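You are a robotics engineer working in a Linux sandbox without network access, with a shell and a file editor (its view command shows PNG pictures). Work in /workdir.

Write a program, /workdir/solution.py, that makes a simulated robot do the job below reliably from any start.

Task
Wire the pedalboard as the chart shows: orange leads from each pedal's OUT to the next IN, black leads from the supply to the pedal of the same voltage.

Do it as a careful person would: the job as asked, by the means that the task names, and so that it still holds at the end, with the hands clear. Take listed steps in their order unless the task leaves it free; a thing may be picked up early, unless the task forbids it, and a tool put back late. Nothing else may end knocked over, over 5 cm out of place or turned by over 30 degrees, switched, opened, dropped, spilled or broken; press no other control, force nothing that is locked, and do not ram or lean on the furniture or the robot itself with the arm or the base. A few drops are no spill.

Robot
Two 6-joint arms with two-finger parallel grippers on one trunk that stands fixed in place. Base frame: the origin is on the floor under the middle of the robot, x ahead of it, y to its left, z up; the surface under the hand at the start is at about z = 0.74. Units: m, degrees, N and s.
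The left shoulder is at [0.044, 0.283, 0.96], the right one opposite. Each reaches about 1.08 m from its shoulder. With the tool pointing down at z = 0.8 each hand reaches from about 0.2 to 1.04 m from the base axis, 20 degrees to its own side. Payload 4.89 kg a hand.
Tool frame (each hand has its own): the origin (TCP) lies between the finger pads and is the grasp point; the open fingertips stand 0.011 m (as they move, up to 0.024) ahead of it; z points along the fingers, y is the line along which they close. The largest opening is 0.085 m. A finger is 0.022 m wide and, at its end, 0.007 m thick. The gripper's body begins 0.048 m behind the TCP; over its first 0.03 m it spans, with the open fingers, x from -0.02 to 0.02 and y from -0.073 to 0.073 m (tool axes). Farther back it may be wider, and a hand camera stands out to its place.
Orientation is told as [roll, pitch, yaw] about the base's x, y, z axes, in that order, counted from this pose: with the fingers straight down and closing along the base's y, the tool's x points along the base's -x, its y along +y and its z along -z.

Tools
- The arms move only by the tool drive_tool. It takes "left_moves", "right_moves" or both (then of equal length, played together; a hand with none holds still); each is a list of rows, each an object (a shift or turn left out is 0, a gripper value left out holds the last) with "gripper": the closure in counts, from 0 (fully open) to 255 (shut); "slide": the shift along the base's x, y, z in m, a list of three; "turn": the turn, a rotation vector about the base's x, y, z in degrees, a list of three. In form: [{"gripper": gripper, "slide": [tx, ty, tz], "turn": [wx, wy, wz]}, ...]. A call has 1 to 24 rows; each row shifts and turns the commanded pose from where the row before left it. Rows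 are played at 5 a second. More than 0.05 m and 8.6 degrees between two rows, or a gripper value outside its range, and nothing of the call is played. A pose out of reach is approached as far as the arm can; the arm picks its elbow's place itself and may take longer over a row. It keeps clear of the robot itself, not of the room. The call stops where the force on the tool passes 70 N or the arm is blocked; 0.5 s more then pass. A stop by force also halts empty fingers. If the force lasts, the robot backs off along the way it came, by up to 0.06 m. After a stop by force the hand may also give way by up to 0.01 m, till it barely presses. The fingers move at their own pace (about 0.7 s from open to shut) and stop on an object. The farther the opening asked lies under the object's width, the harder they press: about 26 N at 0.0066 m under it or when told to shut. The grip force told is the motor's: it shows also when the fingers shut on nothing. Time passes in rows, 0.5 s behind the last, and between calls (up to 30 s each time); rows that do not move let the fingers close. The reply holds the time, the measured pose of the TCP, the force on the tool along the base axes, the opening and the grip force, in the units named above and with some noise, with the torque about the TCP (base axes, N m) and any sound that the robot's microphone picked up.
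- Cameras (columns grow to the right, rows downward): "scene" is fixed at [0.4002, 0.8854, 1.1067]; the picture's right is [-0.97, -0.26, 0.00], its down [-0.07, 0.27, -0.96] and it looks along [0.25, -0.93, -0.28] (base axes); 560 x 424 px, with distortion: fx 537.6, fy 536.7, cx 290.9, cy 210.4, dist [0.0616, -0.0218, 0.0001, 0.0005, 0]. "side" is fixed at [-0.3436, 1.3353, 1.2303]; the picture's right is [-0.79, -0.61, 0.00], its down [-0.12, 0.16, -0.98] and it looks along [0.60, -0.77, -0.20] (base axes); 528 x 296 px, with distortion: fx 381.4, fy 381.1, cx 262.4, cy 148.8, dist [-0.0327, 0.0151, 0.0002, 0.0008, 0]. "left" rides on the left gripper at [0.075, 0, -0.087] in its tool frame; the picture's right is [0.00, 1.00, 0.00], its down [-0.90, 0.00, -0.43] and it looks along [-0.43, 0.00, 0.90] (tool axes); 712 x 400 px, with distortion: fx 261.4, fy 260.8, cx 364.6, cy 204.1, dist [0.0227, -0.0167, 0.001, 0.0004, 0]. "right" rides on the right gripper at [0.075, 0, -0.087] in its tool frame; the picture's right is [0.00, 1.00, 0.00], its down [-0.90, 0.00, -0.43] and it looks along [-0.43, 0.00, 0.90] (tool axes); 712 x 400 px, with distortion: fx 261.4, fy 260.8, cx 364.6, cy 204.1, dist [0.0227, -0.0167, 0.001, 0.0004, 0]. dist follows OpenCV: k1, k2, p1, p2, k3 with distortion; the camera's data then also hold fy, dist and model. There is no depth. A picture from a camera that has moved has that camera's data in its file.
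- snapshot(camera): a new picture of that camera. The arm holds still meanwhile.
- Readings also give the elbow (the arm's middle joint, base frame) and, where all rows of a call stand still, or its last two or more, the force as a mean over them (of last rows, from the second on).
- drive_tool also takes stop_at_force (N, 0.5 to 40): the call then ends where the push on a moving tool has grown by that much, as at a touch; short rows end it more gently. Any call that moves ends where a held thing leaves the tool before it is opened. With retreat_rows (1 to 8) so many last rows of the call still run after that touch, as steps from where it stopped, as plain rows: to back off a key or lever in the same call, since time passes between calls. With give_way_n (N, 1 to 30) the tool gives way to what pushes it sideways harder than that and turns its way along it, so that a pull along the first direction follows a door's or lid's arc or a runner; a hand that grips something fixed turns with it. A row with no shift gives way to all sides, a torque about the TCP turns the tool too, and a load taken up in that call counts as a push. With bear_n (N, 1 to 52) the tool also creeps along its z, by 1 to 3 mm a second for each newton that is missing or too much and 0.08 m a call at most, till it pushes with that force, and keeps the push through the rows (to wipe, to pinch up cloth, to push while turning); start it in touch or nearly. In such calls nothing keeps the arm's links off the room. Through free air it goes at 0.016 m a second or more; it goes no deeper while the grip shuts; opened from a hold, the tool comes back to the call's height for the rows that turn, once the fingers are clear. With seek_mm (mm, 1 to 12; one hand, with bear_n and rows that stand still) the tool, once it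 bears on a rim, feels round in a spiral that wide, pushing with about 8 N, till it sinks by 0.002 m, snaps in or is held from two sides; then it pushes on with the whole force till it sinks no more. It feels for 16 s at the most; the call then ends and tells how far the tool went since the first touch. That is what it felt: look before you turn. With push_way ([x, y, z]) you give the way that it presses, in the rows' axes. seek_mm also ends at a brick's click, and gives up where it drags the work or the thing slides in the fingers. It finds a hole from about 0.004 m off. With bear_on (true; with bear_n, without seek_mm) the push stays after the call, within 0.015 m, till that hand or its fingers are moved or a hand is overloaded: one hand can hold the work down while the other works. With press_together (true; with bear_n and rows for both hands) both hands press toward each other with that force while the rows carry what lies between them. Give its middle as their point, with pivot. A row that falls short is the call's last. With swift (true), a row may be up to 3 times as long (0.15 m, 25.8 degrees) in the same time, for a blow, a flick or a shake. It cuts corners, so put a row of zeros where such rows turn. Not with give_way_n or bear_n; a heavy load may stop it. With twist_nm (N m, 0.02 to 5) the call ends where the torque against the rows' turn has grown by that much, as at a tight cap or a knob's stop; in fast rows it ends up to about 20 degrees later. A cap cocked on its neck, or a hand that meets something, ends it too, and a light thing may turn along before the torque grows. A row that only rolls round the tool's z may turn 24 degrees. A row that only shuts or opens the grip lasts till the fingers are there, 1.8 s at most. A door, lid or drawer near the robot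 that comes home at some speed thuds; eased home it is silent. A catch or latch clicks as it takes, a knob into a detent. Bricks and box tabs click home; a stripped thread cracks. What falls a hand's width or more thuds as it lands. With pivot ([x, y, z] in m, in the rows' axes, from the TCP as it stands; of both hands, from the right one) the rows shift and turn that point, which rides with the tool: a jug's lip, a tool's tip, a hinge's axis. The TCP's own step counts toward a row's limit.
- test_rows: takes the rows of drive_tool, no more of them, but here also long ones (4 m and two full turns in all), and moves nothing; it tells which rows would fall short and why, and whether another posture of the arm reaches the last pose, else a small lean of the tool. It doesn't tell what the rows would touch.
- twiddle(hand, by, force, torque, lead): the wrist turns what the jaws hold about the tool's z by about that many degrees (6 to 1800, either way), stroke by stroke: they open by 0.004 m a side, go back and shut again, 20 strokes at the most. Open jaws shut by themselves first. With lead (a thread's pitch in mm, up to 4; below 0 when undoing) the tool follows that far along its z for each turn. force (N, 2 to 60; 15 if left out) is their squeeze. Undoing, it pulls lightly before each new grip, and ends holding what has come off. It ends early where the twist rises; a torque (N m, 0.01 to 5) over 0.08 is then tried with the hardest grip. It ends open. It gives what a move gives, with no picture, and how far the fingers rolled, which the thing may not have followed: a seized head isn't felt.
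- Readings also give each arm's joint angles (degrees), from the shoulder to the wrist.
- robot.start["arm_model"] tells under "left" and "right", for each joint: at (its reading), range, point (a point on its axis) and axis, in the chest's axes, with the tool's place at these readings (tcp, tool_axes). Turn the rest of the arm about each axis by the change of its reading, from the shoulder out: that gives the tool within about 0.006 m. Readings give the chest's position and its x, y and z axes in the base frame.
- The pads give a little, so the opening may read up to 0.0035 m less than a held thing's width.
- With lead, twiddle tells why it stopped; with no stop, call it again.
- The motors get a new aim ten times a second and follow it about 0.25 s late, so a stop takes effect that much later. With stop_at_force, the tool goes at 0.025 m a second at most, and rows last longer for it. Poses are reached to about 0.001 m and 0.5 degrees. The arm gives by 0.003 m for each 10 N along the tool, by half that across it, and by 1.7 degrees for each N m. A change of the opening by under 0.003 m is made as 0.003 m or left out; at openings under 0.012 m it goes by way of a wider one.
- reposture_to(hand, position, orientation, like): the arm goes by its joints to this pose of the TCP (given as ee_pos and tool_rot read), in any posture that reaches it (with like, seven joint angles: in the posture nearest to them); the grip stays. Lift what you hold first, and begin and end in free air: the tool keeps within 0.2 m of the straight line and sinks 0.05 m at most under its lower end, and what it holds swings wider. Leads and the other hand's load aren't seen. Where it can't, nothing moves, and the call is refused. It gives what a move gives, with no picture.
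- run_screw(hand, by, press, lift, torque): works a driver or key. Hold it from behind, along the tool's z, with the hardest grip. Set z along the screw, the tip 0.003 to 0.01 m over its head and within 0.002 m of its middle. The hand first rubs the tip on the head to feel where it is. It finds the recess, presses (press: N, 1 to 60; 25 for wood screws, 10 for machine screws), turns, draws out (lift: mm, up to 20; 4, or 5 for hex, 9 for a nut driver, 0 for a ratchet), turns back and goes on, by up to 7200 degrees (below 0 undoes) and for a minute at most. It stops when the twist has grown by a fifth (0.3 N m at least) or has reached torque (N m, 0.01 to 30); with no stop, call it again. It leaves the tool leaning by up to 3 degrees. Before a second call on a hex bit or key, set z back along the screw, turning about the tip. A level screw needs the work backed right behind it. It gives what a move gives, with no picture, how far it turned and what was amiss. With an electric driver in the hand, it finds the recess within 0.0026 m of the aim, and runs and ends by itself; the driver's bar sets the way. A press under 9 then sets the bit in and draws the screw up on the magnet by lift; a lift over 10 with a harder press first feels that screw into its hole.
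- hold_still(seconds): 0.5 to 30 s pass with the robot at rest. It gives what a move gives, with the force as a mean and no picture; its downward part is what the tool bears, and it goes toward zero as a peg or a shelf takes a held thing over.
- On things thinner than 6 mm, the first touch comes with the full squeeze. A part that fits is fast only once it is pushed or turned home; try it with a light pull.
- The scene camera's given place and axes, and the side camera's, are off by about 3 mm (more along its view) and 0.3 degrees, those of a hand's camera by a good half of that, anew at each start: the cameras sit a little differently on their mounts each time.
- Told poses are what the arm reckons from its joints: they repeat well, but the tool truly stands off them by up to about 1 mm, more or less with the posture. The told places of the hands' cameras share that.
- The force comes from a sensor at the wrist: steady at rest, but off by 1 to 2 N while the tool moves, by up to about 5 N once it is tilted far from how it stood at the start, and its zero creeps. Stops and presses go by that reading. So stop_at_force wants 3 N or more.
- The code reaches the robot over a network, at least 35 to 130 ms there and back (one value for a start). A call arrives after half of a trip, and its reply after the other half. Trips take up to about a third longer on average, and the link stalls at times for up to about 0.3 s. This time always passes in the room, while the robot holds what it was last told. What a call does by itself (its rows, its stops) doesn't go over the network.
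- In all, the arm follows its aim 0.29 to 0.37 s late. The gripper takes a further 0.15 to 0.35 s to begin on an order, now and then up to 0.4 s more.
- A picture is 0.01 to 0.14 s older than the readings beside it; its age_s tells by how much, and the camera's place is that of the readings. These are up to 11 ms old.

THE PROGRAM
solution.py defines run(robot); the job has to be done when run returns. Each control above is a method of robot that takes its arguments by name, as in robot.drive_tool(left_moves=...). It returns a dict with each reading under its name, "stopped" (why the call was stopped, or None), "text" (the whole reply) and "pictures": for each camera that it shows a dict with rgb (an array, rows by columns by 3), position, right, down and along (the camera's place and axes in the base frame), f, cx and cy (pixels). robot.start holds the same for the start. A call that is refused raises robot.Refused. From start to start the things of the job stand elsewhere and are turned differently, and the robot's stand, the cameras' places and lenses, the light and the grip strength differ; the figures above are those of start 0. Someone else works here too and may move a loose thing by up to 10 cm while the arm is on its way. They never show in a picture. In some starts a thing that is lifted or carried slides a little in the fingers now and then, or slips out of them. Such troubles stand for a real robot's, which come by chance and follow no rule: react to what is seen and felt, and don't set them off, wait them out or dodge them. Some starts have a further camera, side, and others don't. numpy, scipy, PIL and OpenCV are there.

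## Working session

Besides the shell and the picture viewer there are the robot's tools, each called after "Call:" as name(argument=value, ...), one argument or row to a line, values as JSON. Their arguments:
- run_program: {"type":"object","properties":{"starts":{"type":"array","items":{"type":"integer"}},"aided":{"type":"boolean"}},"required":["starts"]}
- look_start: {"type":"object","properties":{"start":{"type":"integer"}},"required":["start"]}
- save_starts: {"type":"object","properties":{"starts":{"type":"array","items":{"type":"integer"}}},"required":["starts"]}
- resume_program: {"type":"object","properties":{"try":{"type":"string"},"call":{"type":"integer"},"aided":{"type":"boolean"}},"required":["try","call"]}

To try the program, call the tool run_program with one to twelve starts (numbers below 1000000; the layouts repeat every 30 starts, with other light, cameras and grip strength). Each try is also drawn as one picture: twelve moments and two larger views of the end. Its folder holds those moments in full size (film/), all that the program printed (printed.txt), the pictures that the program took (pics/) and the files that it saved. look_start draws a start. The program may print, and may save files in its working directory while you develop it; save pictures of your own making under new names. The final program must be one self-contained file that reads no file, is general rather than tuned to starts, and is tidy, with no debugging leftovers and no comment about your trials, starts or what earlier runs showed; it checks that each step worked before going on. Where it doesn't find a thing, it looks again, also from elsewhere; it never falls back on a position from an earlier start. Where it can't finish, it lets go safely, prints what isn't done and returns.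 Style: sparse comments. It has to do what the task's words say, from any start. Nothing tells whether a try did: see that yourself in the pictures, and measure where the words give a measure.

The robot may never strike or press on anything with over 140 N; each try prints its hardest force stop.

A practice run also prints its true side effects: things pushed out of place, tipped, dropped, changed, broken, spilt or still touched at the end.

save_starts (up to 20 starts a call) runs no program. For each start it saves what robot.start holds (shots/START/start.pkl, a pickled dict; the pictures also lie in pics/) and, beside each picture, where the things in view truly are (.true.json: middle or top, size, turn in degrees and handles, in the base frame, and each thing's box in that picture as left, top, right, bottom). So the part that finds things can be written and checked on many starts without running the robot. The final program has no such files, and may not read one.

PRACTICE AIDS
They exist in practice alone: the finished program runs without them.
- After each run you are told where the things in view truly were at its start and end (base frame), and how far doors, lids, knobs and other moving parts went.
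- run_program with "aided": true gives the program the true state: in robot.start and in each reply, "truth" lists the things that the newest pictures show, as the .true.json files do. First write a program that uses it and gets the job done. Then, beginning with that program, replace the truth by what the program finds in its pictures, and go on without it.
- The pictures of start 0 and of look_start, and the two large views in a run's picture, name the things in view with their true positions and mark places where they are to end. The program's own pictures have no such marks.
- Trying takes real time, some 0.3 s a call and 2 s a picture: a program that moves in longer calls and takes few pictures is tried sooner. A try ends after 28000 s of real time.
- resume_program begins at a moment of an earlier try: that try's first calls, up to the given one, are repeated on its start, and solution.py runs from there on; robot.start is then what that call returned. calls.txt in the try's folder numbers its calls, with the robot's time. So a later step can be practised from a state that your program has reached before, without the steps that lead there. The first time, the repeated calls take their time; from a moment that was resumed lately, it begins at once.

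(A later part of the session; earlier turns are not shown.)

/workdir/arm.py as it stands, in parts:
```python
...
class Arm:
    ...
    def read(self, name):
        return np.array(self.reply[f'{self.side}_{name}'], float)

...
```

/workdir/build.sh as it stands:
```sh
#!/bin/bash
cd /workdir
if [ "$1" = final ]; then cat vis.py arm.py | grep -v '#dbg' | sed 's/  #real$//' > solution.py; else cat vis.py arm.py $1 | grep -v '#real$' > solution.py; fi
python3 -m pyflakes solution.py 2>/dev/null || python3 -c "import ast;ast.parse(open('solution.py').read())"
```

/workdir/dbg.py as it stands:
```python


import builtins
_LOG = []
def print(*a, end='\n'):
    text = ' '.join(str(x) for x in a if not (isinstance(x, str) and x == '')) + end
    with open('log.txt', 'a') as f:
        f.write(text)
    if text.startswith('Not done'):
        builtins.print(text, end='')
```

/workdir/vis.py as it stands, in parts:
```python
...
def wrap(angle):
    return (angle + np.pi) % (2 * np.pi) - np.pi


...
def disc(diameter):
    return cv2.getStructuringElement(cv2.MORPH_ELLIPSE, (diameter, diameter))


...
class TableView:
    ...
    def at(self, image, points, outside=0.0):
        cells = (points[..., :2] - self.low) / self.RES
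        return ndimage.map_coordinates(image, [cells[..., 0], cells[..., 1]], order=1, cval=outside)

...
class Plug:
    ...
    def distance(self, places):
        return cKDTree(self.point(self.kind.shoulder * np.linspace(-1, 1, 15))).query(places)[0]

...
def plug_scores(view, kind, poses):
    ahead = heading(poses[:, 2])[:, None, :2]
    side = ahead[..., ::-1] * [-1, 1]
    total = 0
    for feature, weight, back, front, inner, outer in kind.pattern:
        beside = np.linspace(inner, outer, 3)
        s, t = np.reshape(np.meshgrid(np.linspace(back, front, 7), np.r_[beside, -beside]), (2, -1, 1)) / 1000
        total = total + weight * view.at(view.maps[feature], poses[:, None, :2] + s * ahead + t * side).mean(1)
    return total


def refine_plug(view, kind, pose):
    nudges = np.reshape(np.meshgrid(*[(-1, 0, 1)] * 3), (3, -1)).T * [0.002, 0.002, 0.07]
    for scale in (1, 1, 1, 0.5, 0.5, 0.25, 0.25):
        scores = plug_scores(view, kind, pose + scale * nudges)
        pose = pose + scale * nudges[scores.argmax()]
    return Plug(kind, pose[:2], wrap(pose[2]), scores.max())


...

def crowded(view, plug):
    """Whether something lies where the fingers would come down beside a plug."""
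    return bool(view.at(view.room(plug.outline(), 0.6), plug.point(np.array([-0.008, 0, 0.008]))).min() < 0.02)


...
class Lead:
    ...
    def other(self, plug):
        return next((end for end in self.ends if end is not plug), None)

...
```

View /workdir/tmp/a.png

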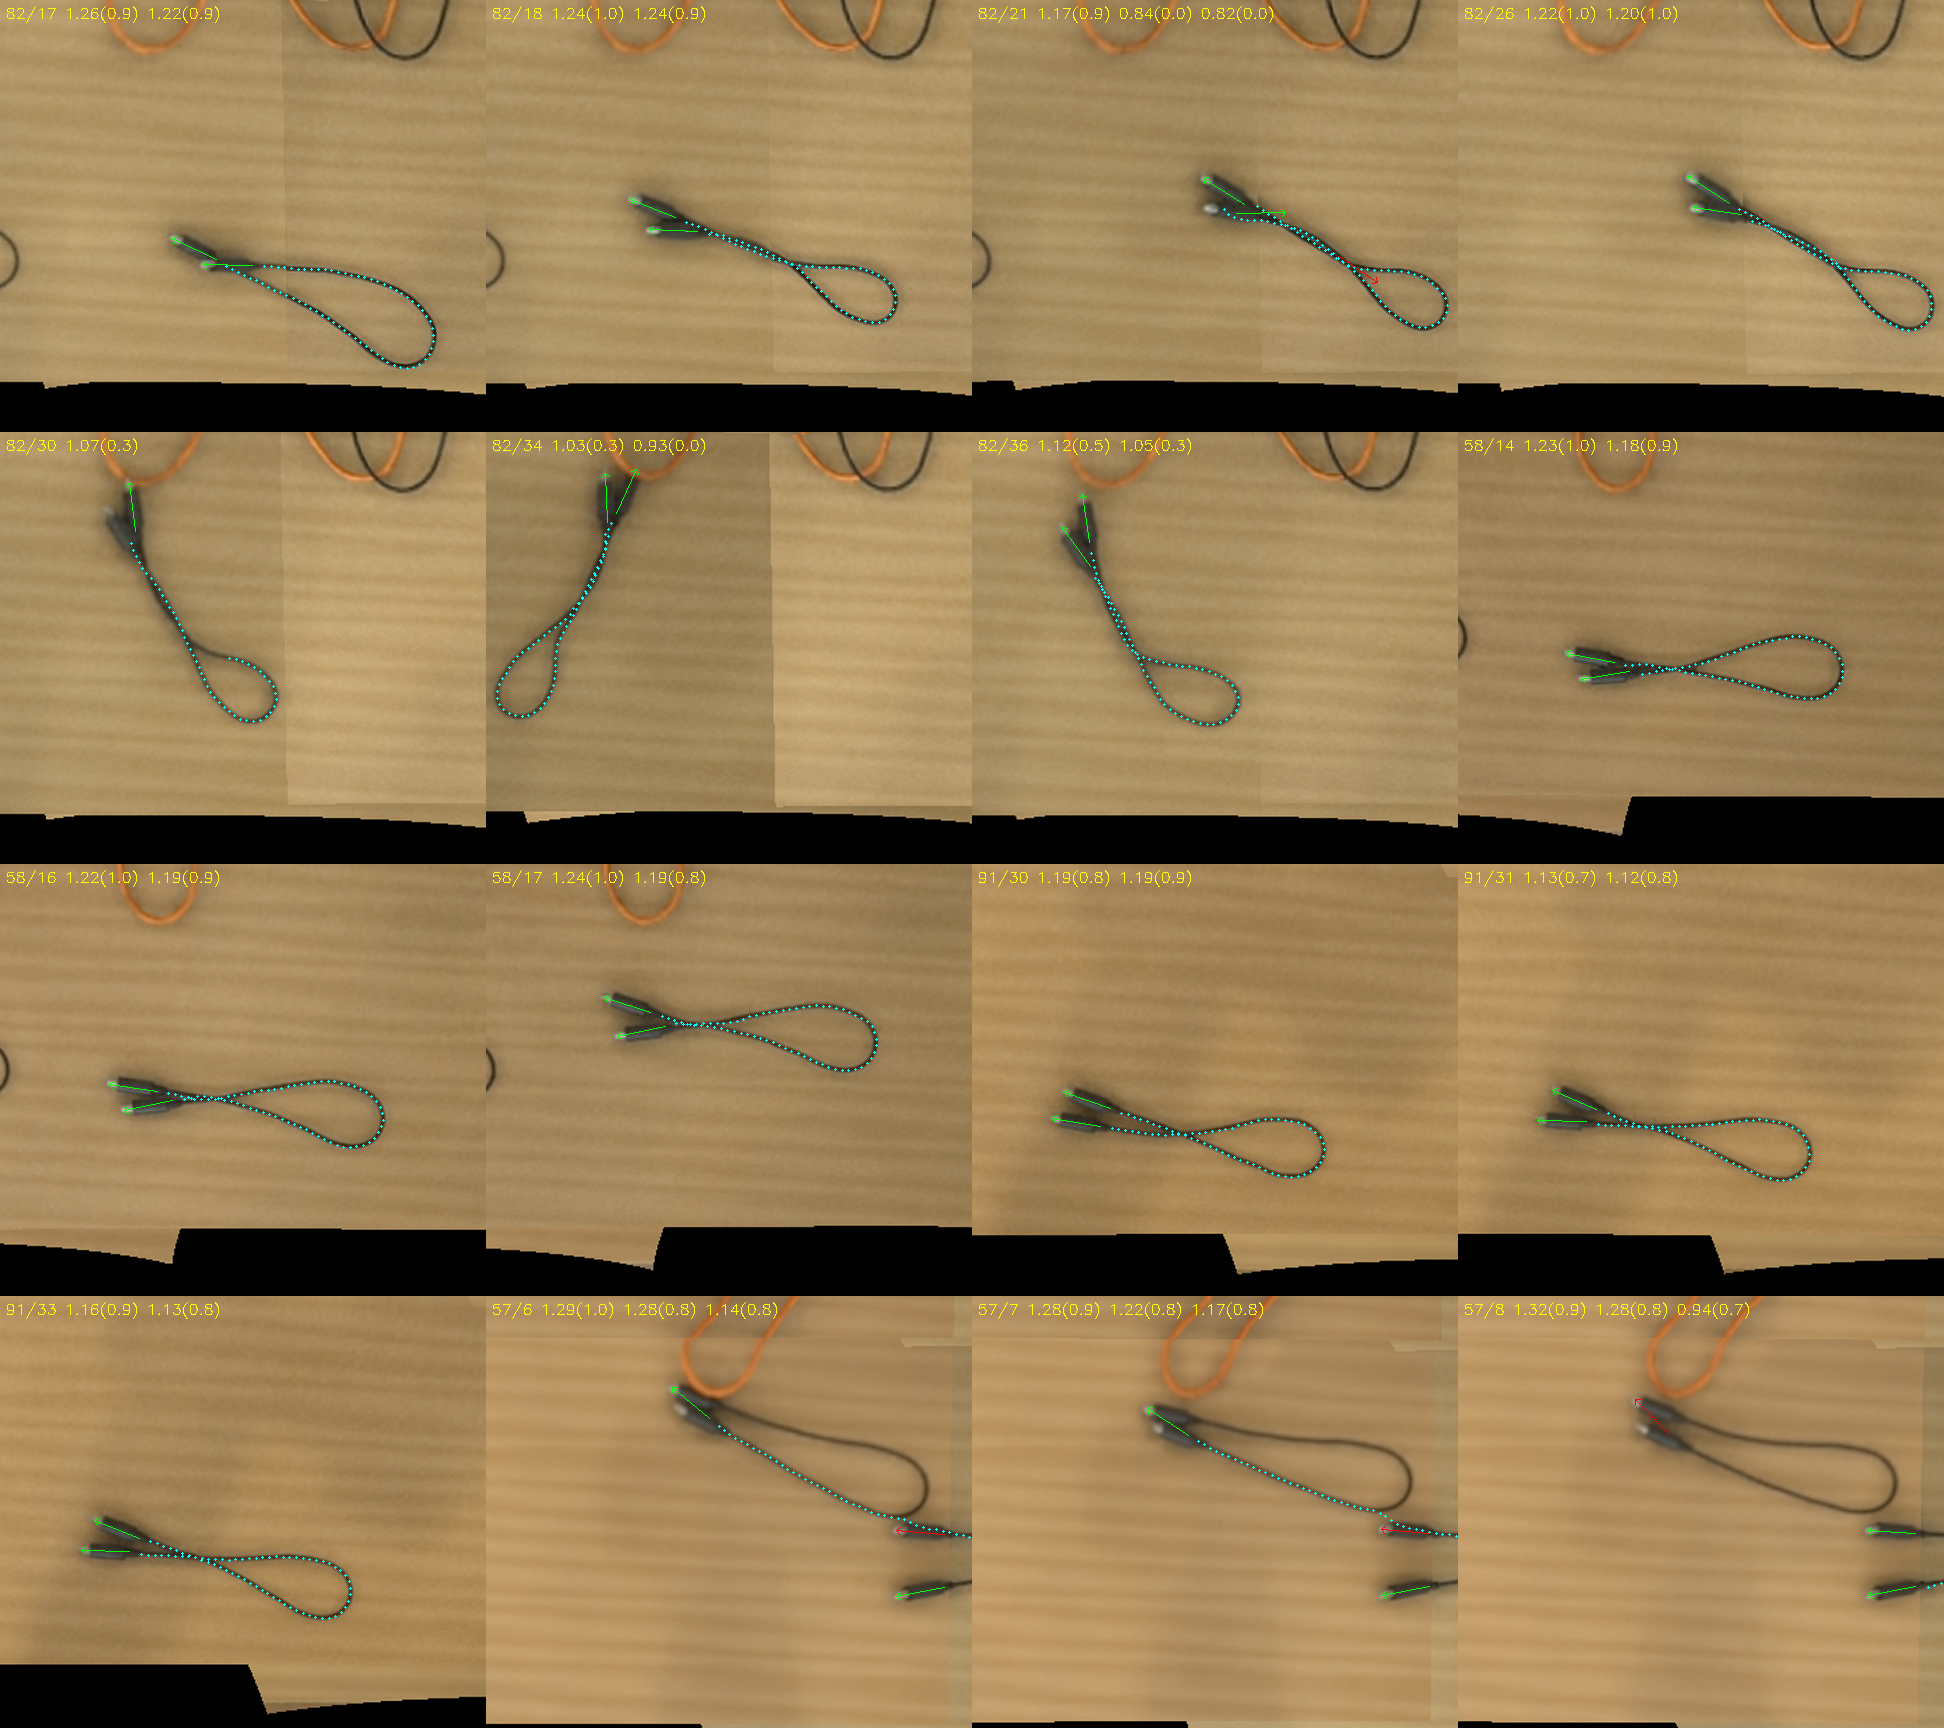

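```bash
cd /workdir; cp vis.py tmp/vis_v6a.py; python3 - <<'EOF'
s=open('vis.py').read()
def rep(old,new):
    global s
    assert s.count(old)==1,old
    s=s.replace(old,new)
rep('''        beside = np.linspace(inner, outer, 3)
        s, t = np.reshape(np.meshgrid(np.linspace(back, front, 7), np.r_[beside, -beside]), (2, -1, 1)) / 1000
        total = total + weight * view.at(view.maps[feature], poses[:, None, :2] + s * ahead + t * side).mean(1)
''','''        s, t = np.reshape(np.meshgrid(np.linspace(back, front, 7), np.linspace(inner, outer, 3)), (2, -1, 1)) / 1000
        halves = [view.at(view.maps[feature], poses[:, None, :2] + s * ahead + sign * t * side).mean(1) for sign in (1, -1)]
        total = total + weight * (0.75 * np.min(halves, 0) + 0.25 * np.max(halves, 0))
''')
open('vis.py','w').write(s)
EOF
time python3 tmp/twin.py
```

```text
real	0m6.249s
user	0m5.879s
sys	0m0.557s
```

View /workdir/tmp/a.png

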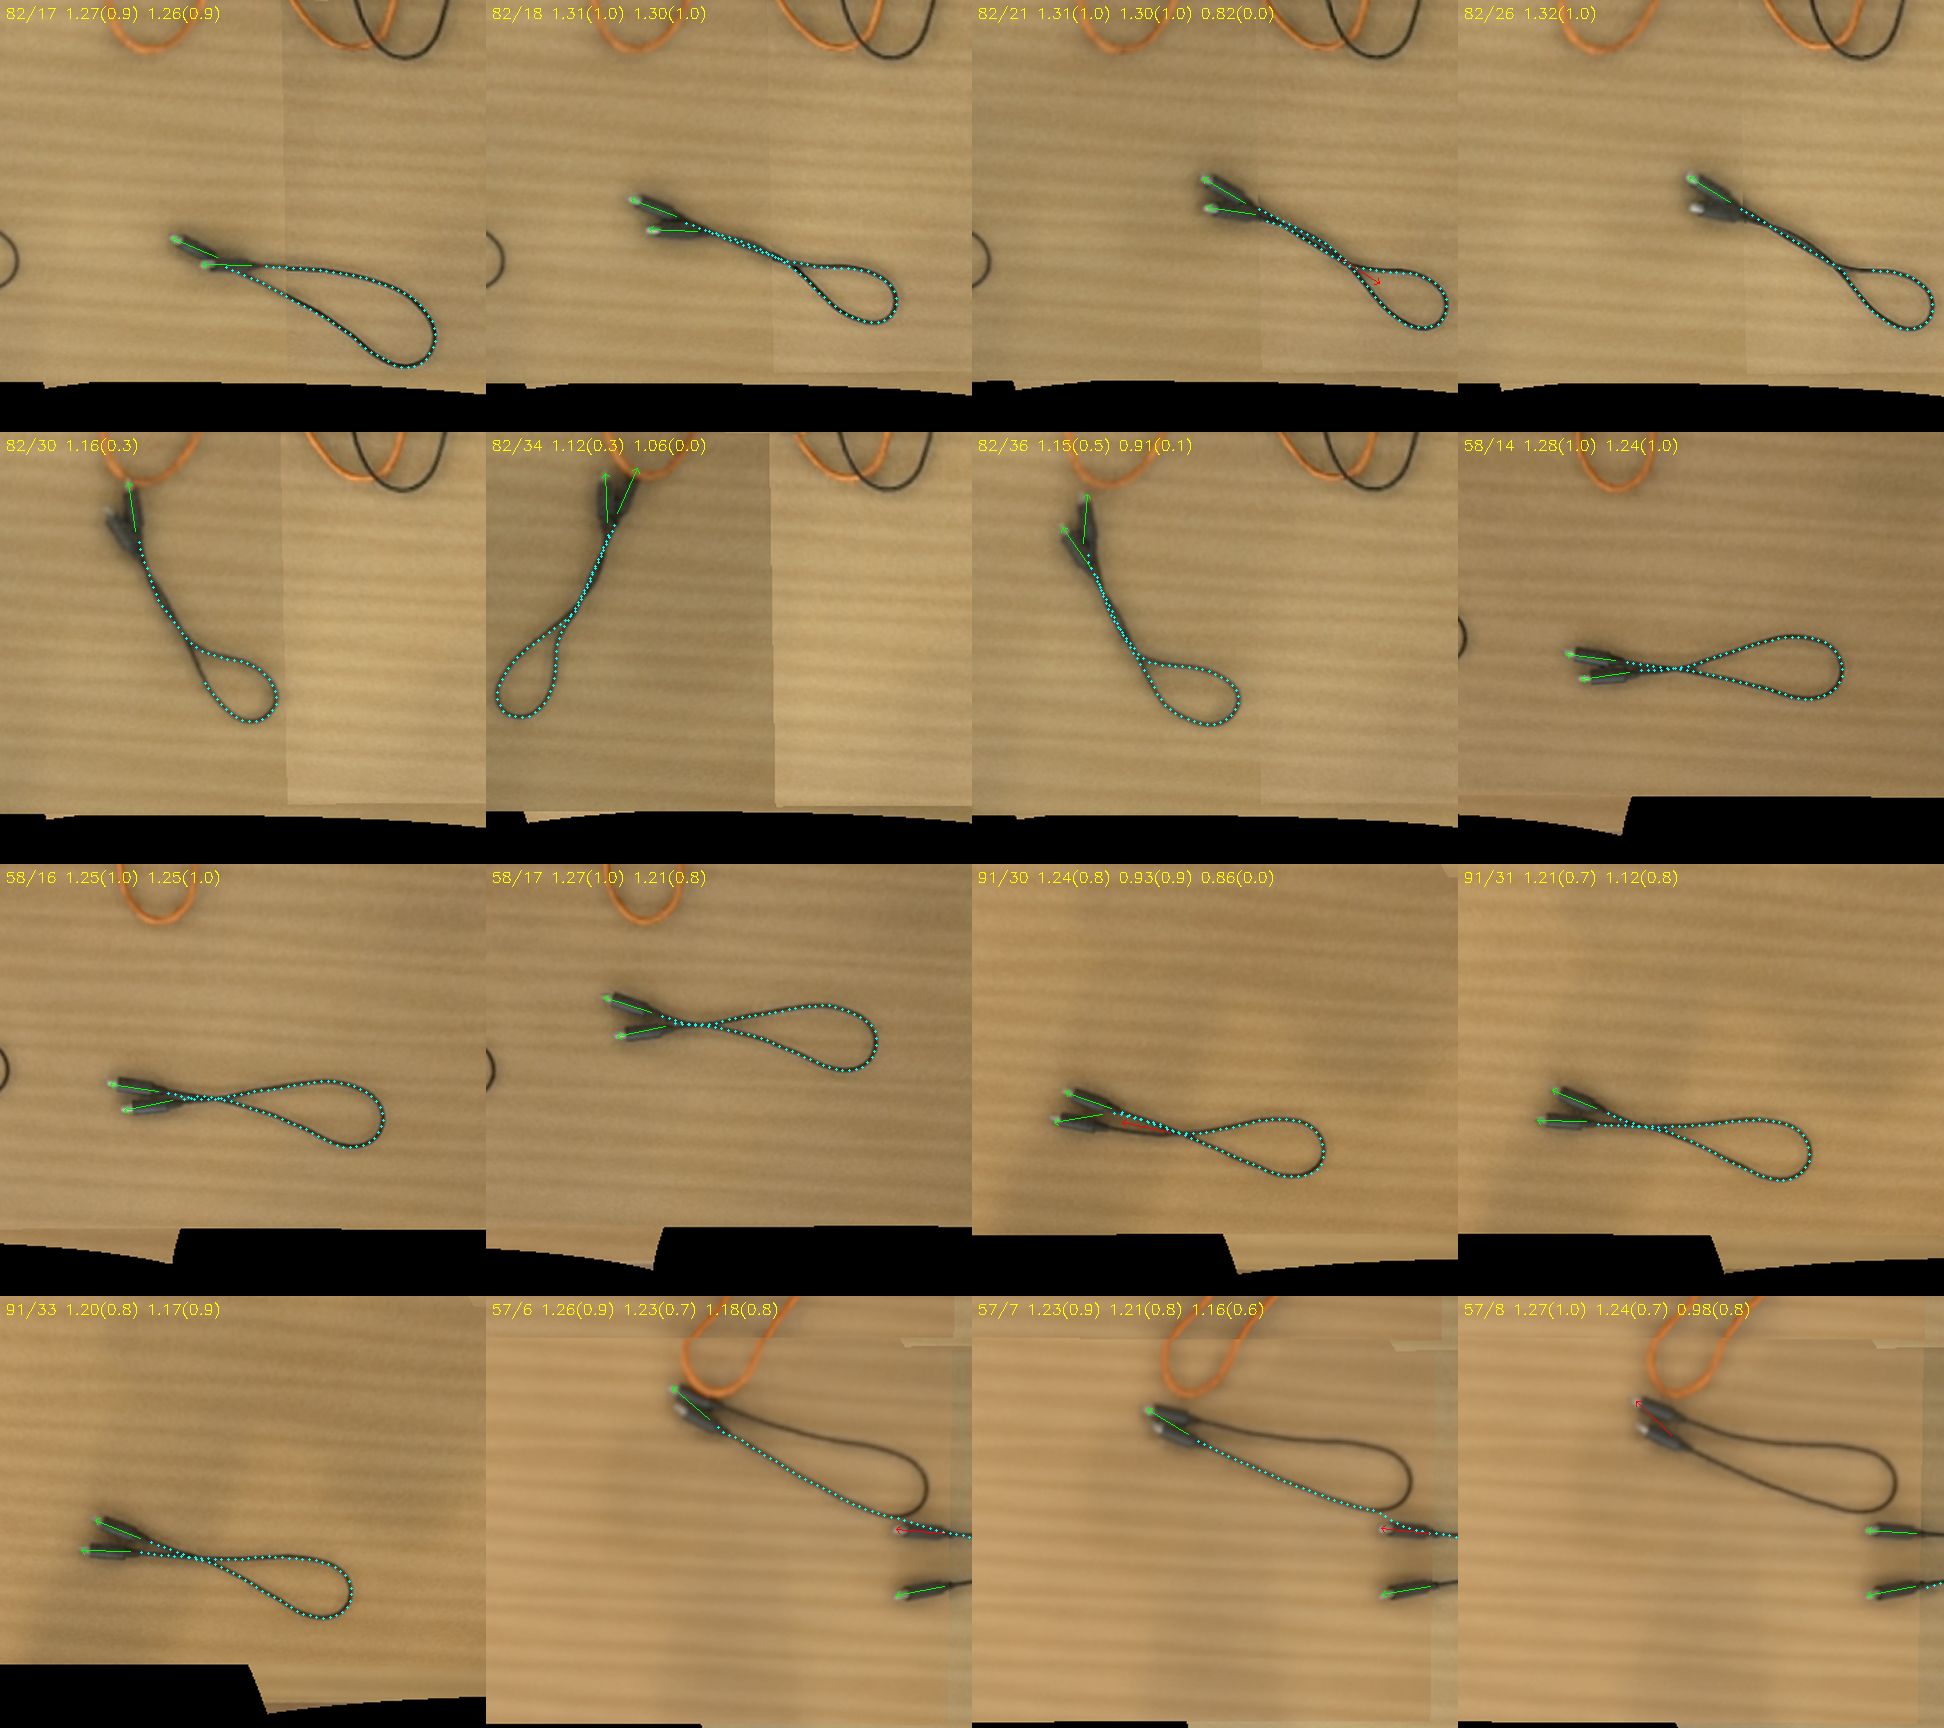

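```bash
cd /workdir; cp tmp/vis_v6a.py vis.py; python3 - <<'EOF'
s=open('vis.py').read()
a=s.index('def refine_plug'); b=s.index('def crowded')
s=s[:a]+'''def refine_plugs(view, kind, poses):
    nudges = np.reshape(np.meshgrid(*[(-1, 0, 1)] * 3), (3, -1)).T * [0.002, 0.002, 0.07]
    for scale in (1, 1, 1, 0.5, 0.5, 0.25, 0.25):
        scores = plug_scores(view, kind, (poses[:, None] + scale * nudges).reshape(-1, 3)).reshape(len(poses), -1)
        poses = poses + scale * nudges[scores.argmax(1)]
    return [Plug(kind, pose[:2], wrap(pose[2]), score) for pose, score in zip(poses, scores.max(1))]


def find_plugs(view, kind):
    thick = cv2.GaussianBlur(view.maps[kind.colour], (0, 0), 4)
    peaks = np.argwhere((thick == cv2.dilate(thick, disc(13))) & (thick > 0.55))
    steps = np.linspace(-0.018, 0.018, 13)
    around = np.reshape(np.meshgrid(steps, steps, np.arange(30) * np.pi / 15), (3, -1)).T
    found = []
    for peak in peaks[np.argsort(-thick[tuple(peaks.T)])][:60]:
        poses = around + np.append(view.low + peak * view.RES, 0)
        poses = poses[view.at(thick, poses) > 0.5]
        # Two plugs side by side show as one blob, so several fits are followed up.
        found += refine_plugs(view, kind, poses[np.argsort(-plug_scores(view, kind, poses))[:12]])
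    plugs = []
    for plug in sorted(found, key=lambda p: -p.score):
        if plug.score > 0.8 and all(other.distance(plug.place) > 0.009 for other in plugs):
            plugs.append(plug)
    return plugs


'''+s[b:]
open('vis.py','w').write(s)
EOF
time python3 tmp/twin.py
```

```text
real	0m14.860s
user	0m8.824s
sys	0m0.692s
```

View /workdir/tmp/a.png

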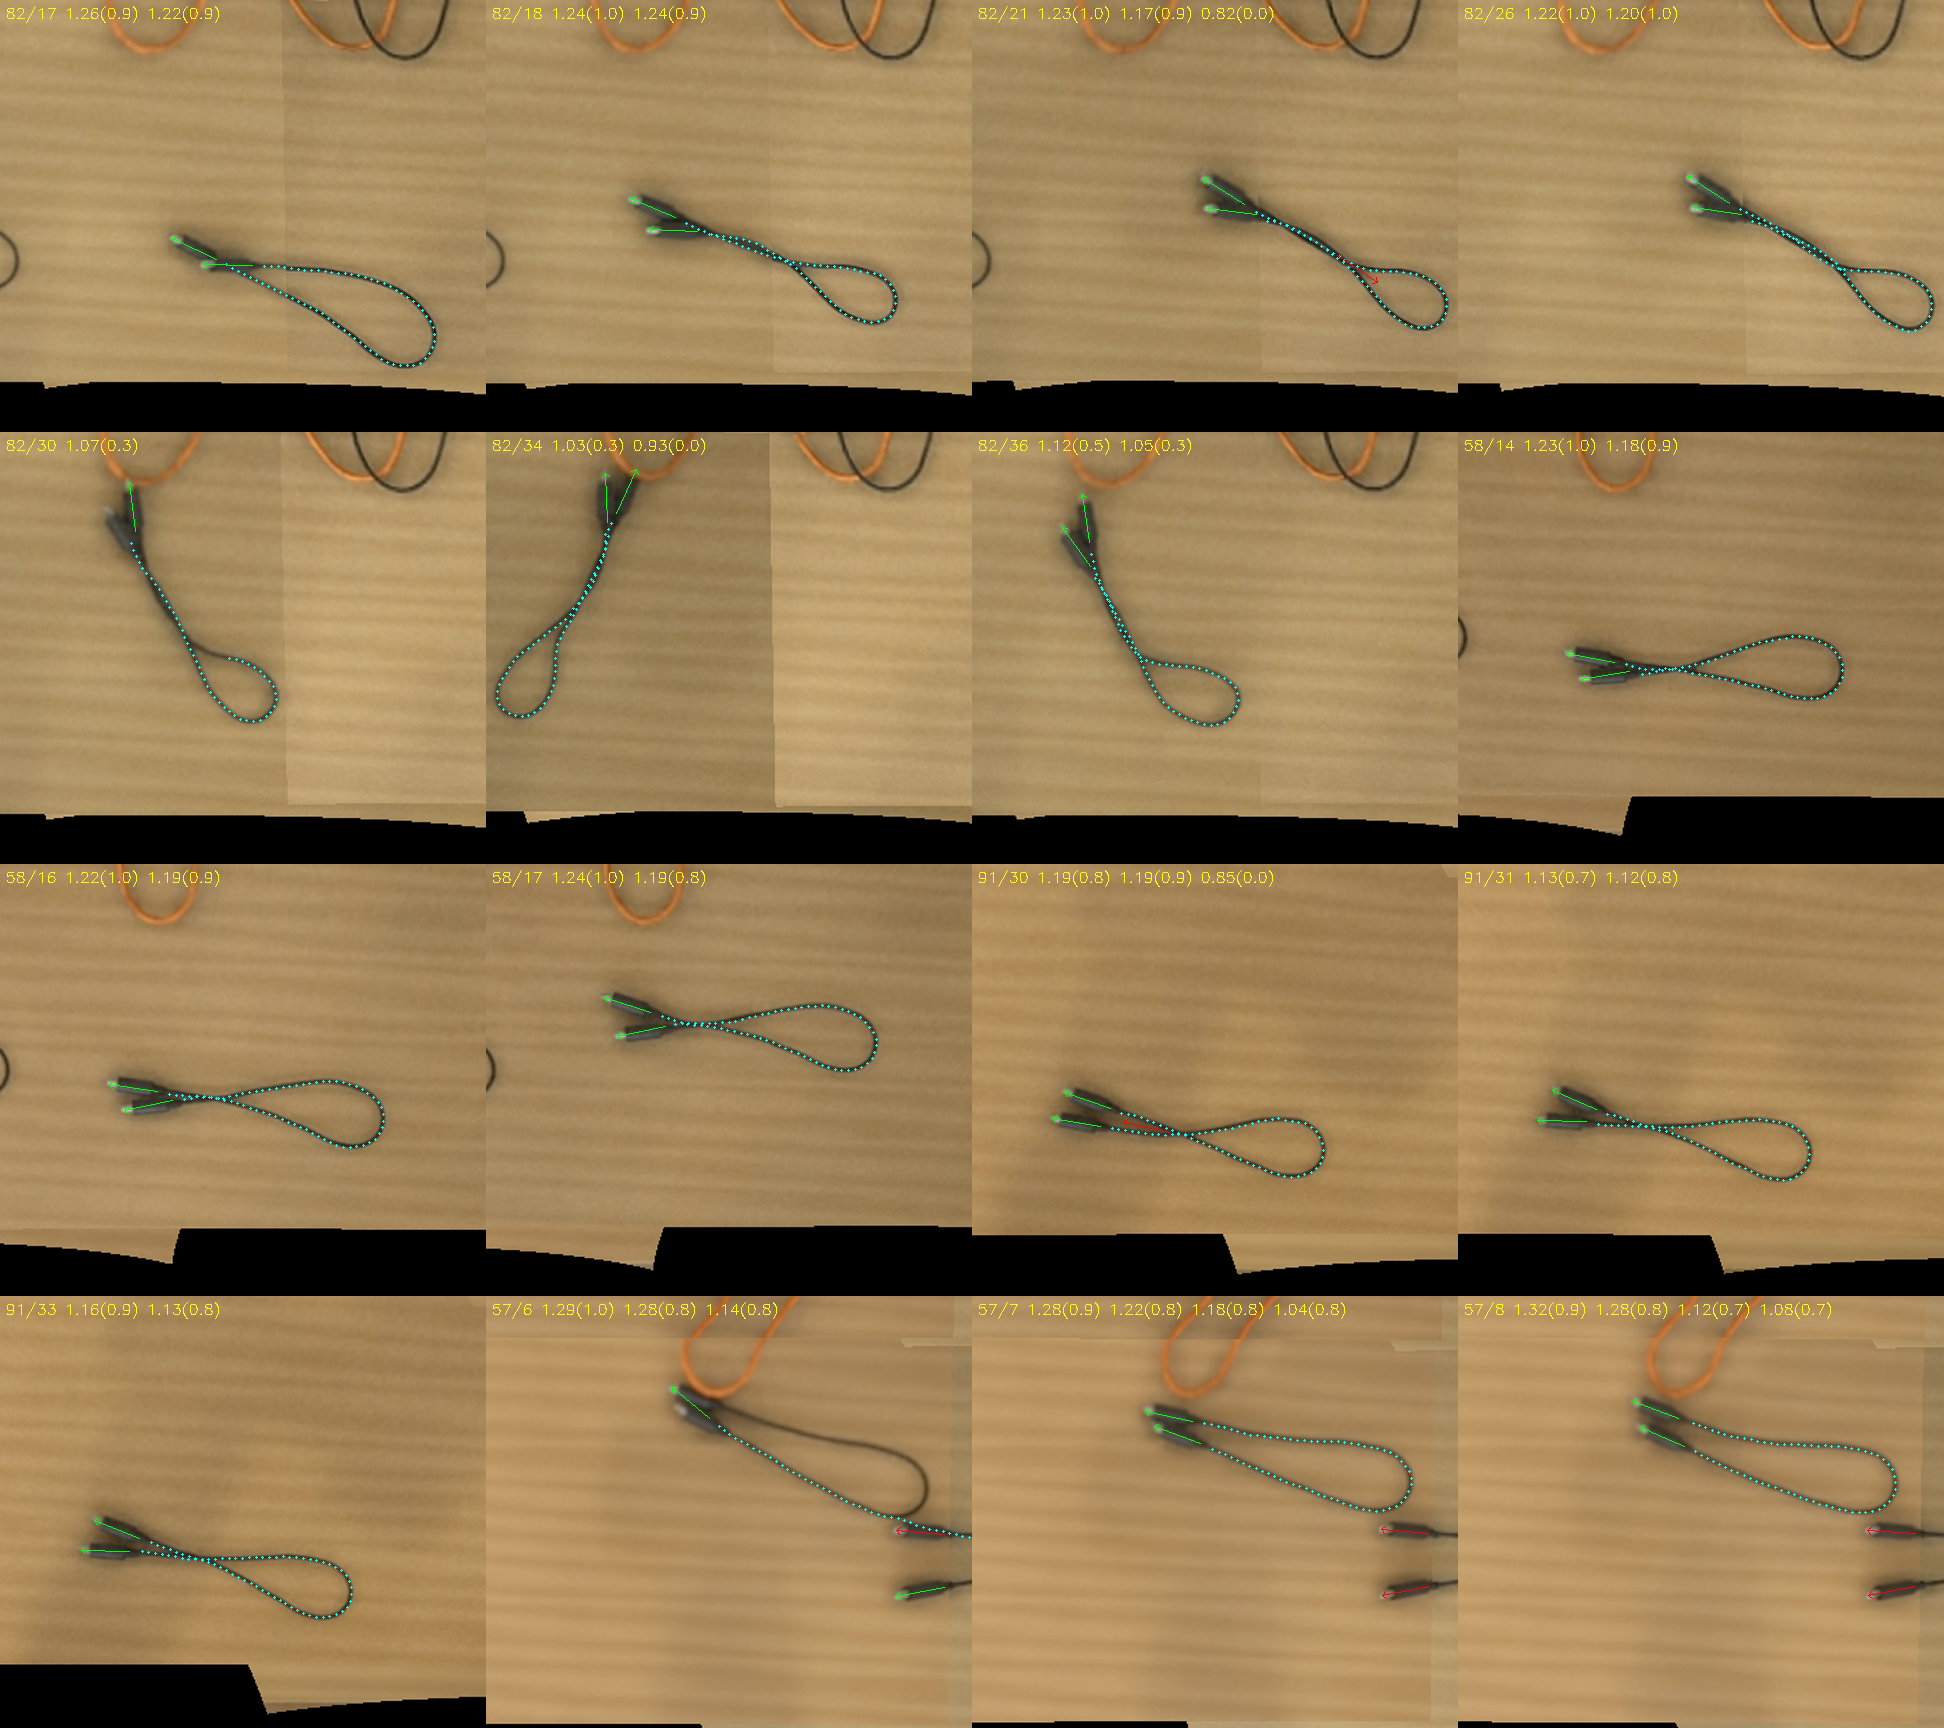

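```bash
cd /workdir; ./build.sh dbg.py; (python3 tmp/mock.py 017_start64 1.0 > tmp/mock.out 2>&1 &) ; time python3 tmp/regr.py 034_start51,034_start54,034_start55,034_start94,034_start97,034_start99,023_start65,023_start68,023_start70,023_start73,023_start75,023_start77 5 > tmp/regr.out; grep -v "new \[\]" tmp/regr.out | cut -c1-120; awk '{print $6}' tmp/regr.out | sort -n | tail -3; cat tmp/mock.out
```

```text
t97 10 black 7 7 0.51 0.09 min 1.34 new ['0.83'] old ['0.97']
t97 20 black 4 5 0.32 0.07 min 1.38 new ['0.82'] old ['0.86', '0.85']
25
1.80
1.84
1.86
Not done: FUZZ OUT to CHORUS IN
Not done: CHORUS OUT to ECHO IN
Not done: ECHO OUT to AMP IN
Not done: SUPPLY to ECHO
Not done: SUPPLY to CHORUS
Not done: SUPPLY to FUZZ
456
real	2m33.551s
user	1m53.425s
sys	0m4.744s
```

View /workdir/tmp/a.png

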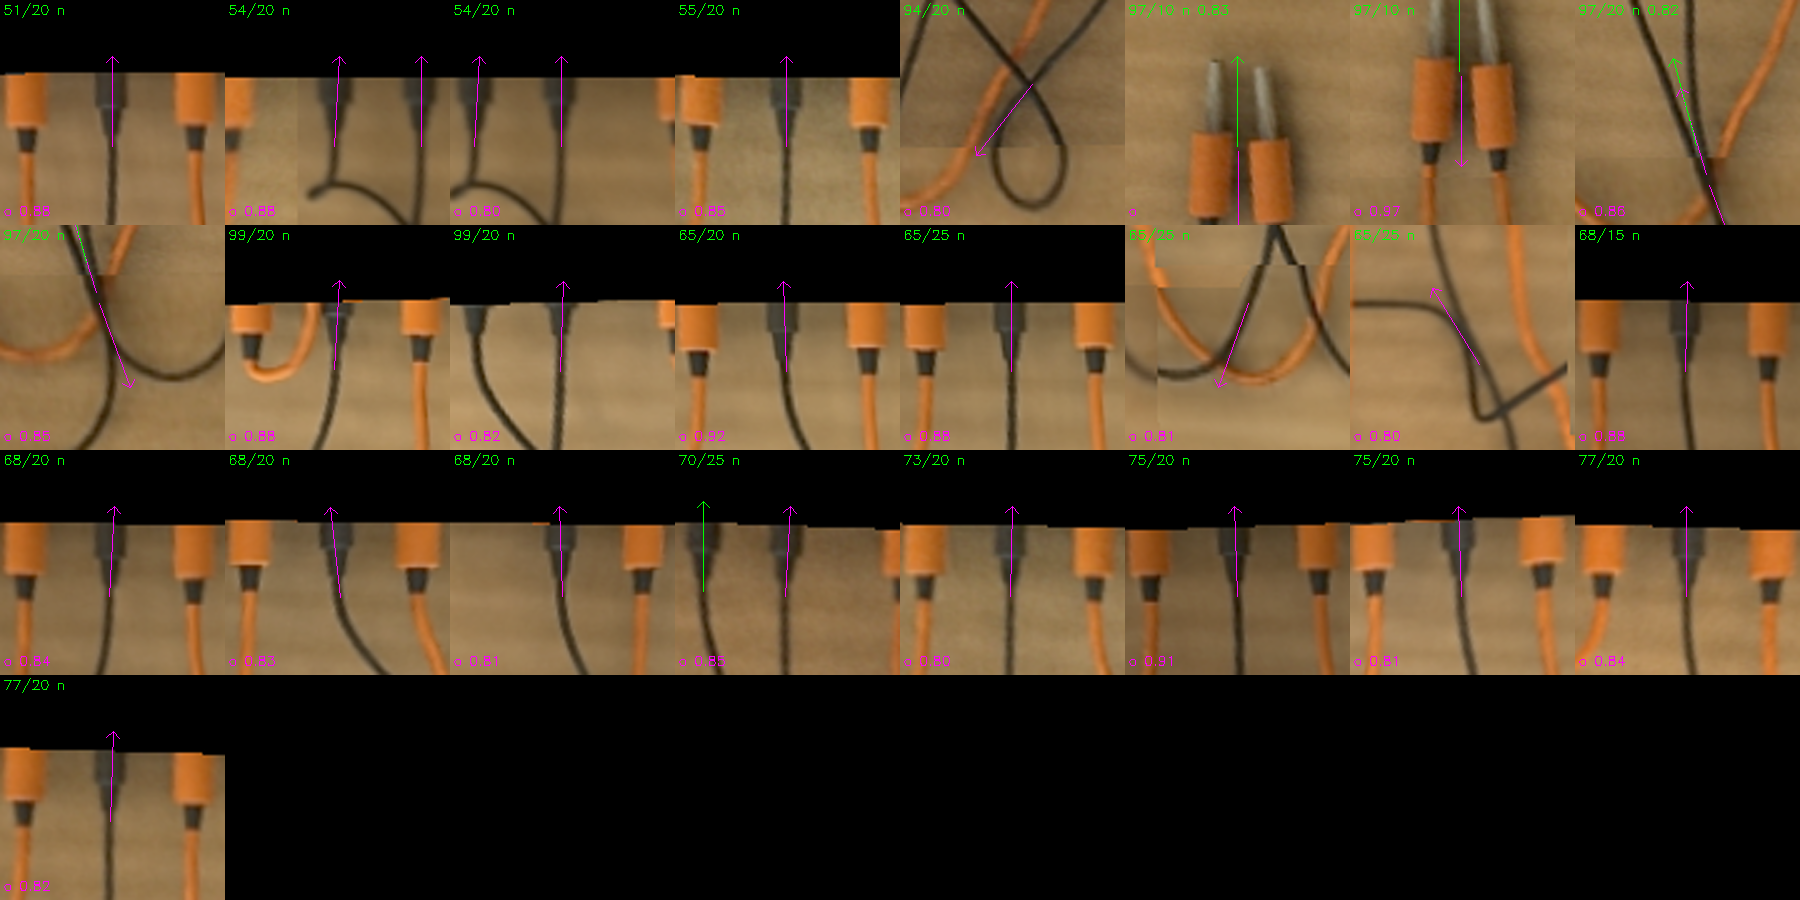

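```bash
cd /workdir; tail -45 log.txt | cut -c1-150; rm -f log.txt
```

```text
park SETBACK the lead is no longer there
park l@41,13,58 c0.7 -> [41. 28.]
spread l@37,3,118 c0.0 w13.0 pinch [27. -7.] F0board [ 10.4   3.4 -10.4] 0.99
board [ 2.6  0.9 -2.1] 0.99

first 0.137 [26. 12.] l@15,21,-59 c0.0 w13.0 grip -0.3,0.0,0.0 hole [[-0.4, -1.2]] BLOCKED 35:0 40:0 F [0. 0. 0.] at [0. 0.] SETBACK the board gave wa
first 0.137 [24. 11.] l@15,21,-59 c0.7 w13.0 grip -0.3,0.0,0.0 hole [[-0.4, -1.2]] BLOCKED 35:0 40:0 F [0. 0. 0.] at [0. 0.] SETBACK the board gave wa
spread l@25,11,39 c0.0 w13.0
spread SETBACK the lead is no longer there
spread SETBACK the lead is no longer there
spread l@15,14,-39 c1.4 cable0.13 w13.0
spread SETBACK the lead is no longer there
spread SETBACK the lead is no longer there
spread SETBACK the lead is no longer there
spread l@13,12,-30 c1.3 cable0.11 w13.0
spread l@22,13,5 c1.4 cable0.14 w13.0
spread l@13,10,-17 c1.3 cable0.09 w13.0
spread SETBACK the lead is no longer there
spread l@13,8,-11 c1.2 cable0.07 w13.0
spread SETBACK the lead is no longer there
spread l@13,6,-5 c1.1 cable0.05 w13.0
spread l@19,6,-48 c1.1 cable0.05 w13.0
spread SETBACK the lead is no longer there
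spread SETBACK the lead is no longer there
spread l@11,10,19 c1.3 cable0.09 w13.0
spread SETBACK the lead is no longer there
spread l@10,14,-26 c1.6 cable0.13 w13.0
spread l@10,12,7 c1.5 cable0.11 w13.0
spread SETBACK the lead is no longer there
spread l@20,13,32 c1.9 cable0.13 w13.0
spread l@18,14,41 c2.3 cable0.15 w13.0
spread SETBACK the lead is no longer there
spread SETBACK the lead is no longer there
spread SETBACK the lead is no longer there
spread l@20,7,-45 c2.1 cable0.07 w13.0
spread l@11,10,19 c2.3 cable0.09 w13.0
spread SETBACK the lead is no longer there
spread SETBACK the lead is no longer there
spread l@10,12,1 c2.4 cable0.11 w13.0
Not done: FUZZ OUT to CHORUS IN
Not done: CHORUS OUT to ECHO IN
Not done: ECHO OUT to AMP IN
Not done: SUPPLY to ECHO
Not done: SUPPLY to CHORUS
Not done: SUPPLY to FUZZ
```

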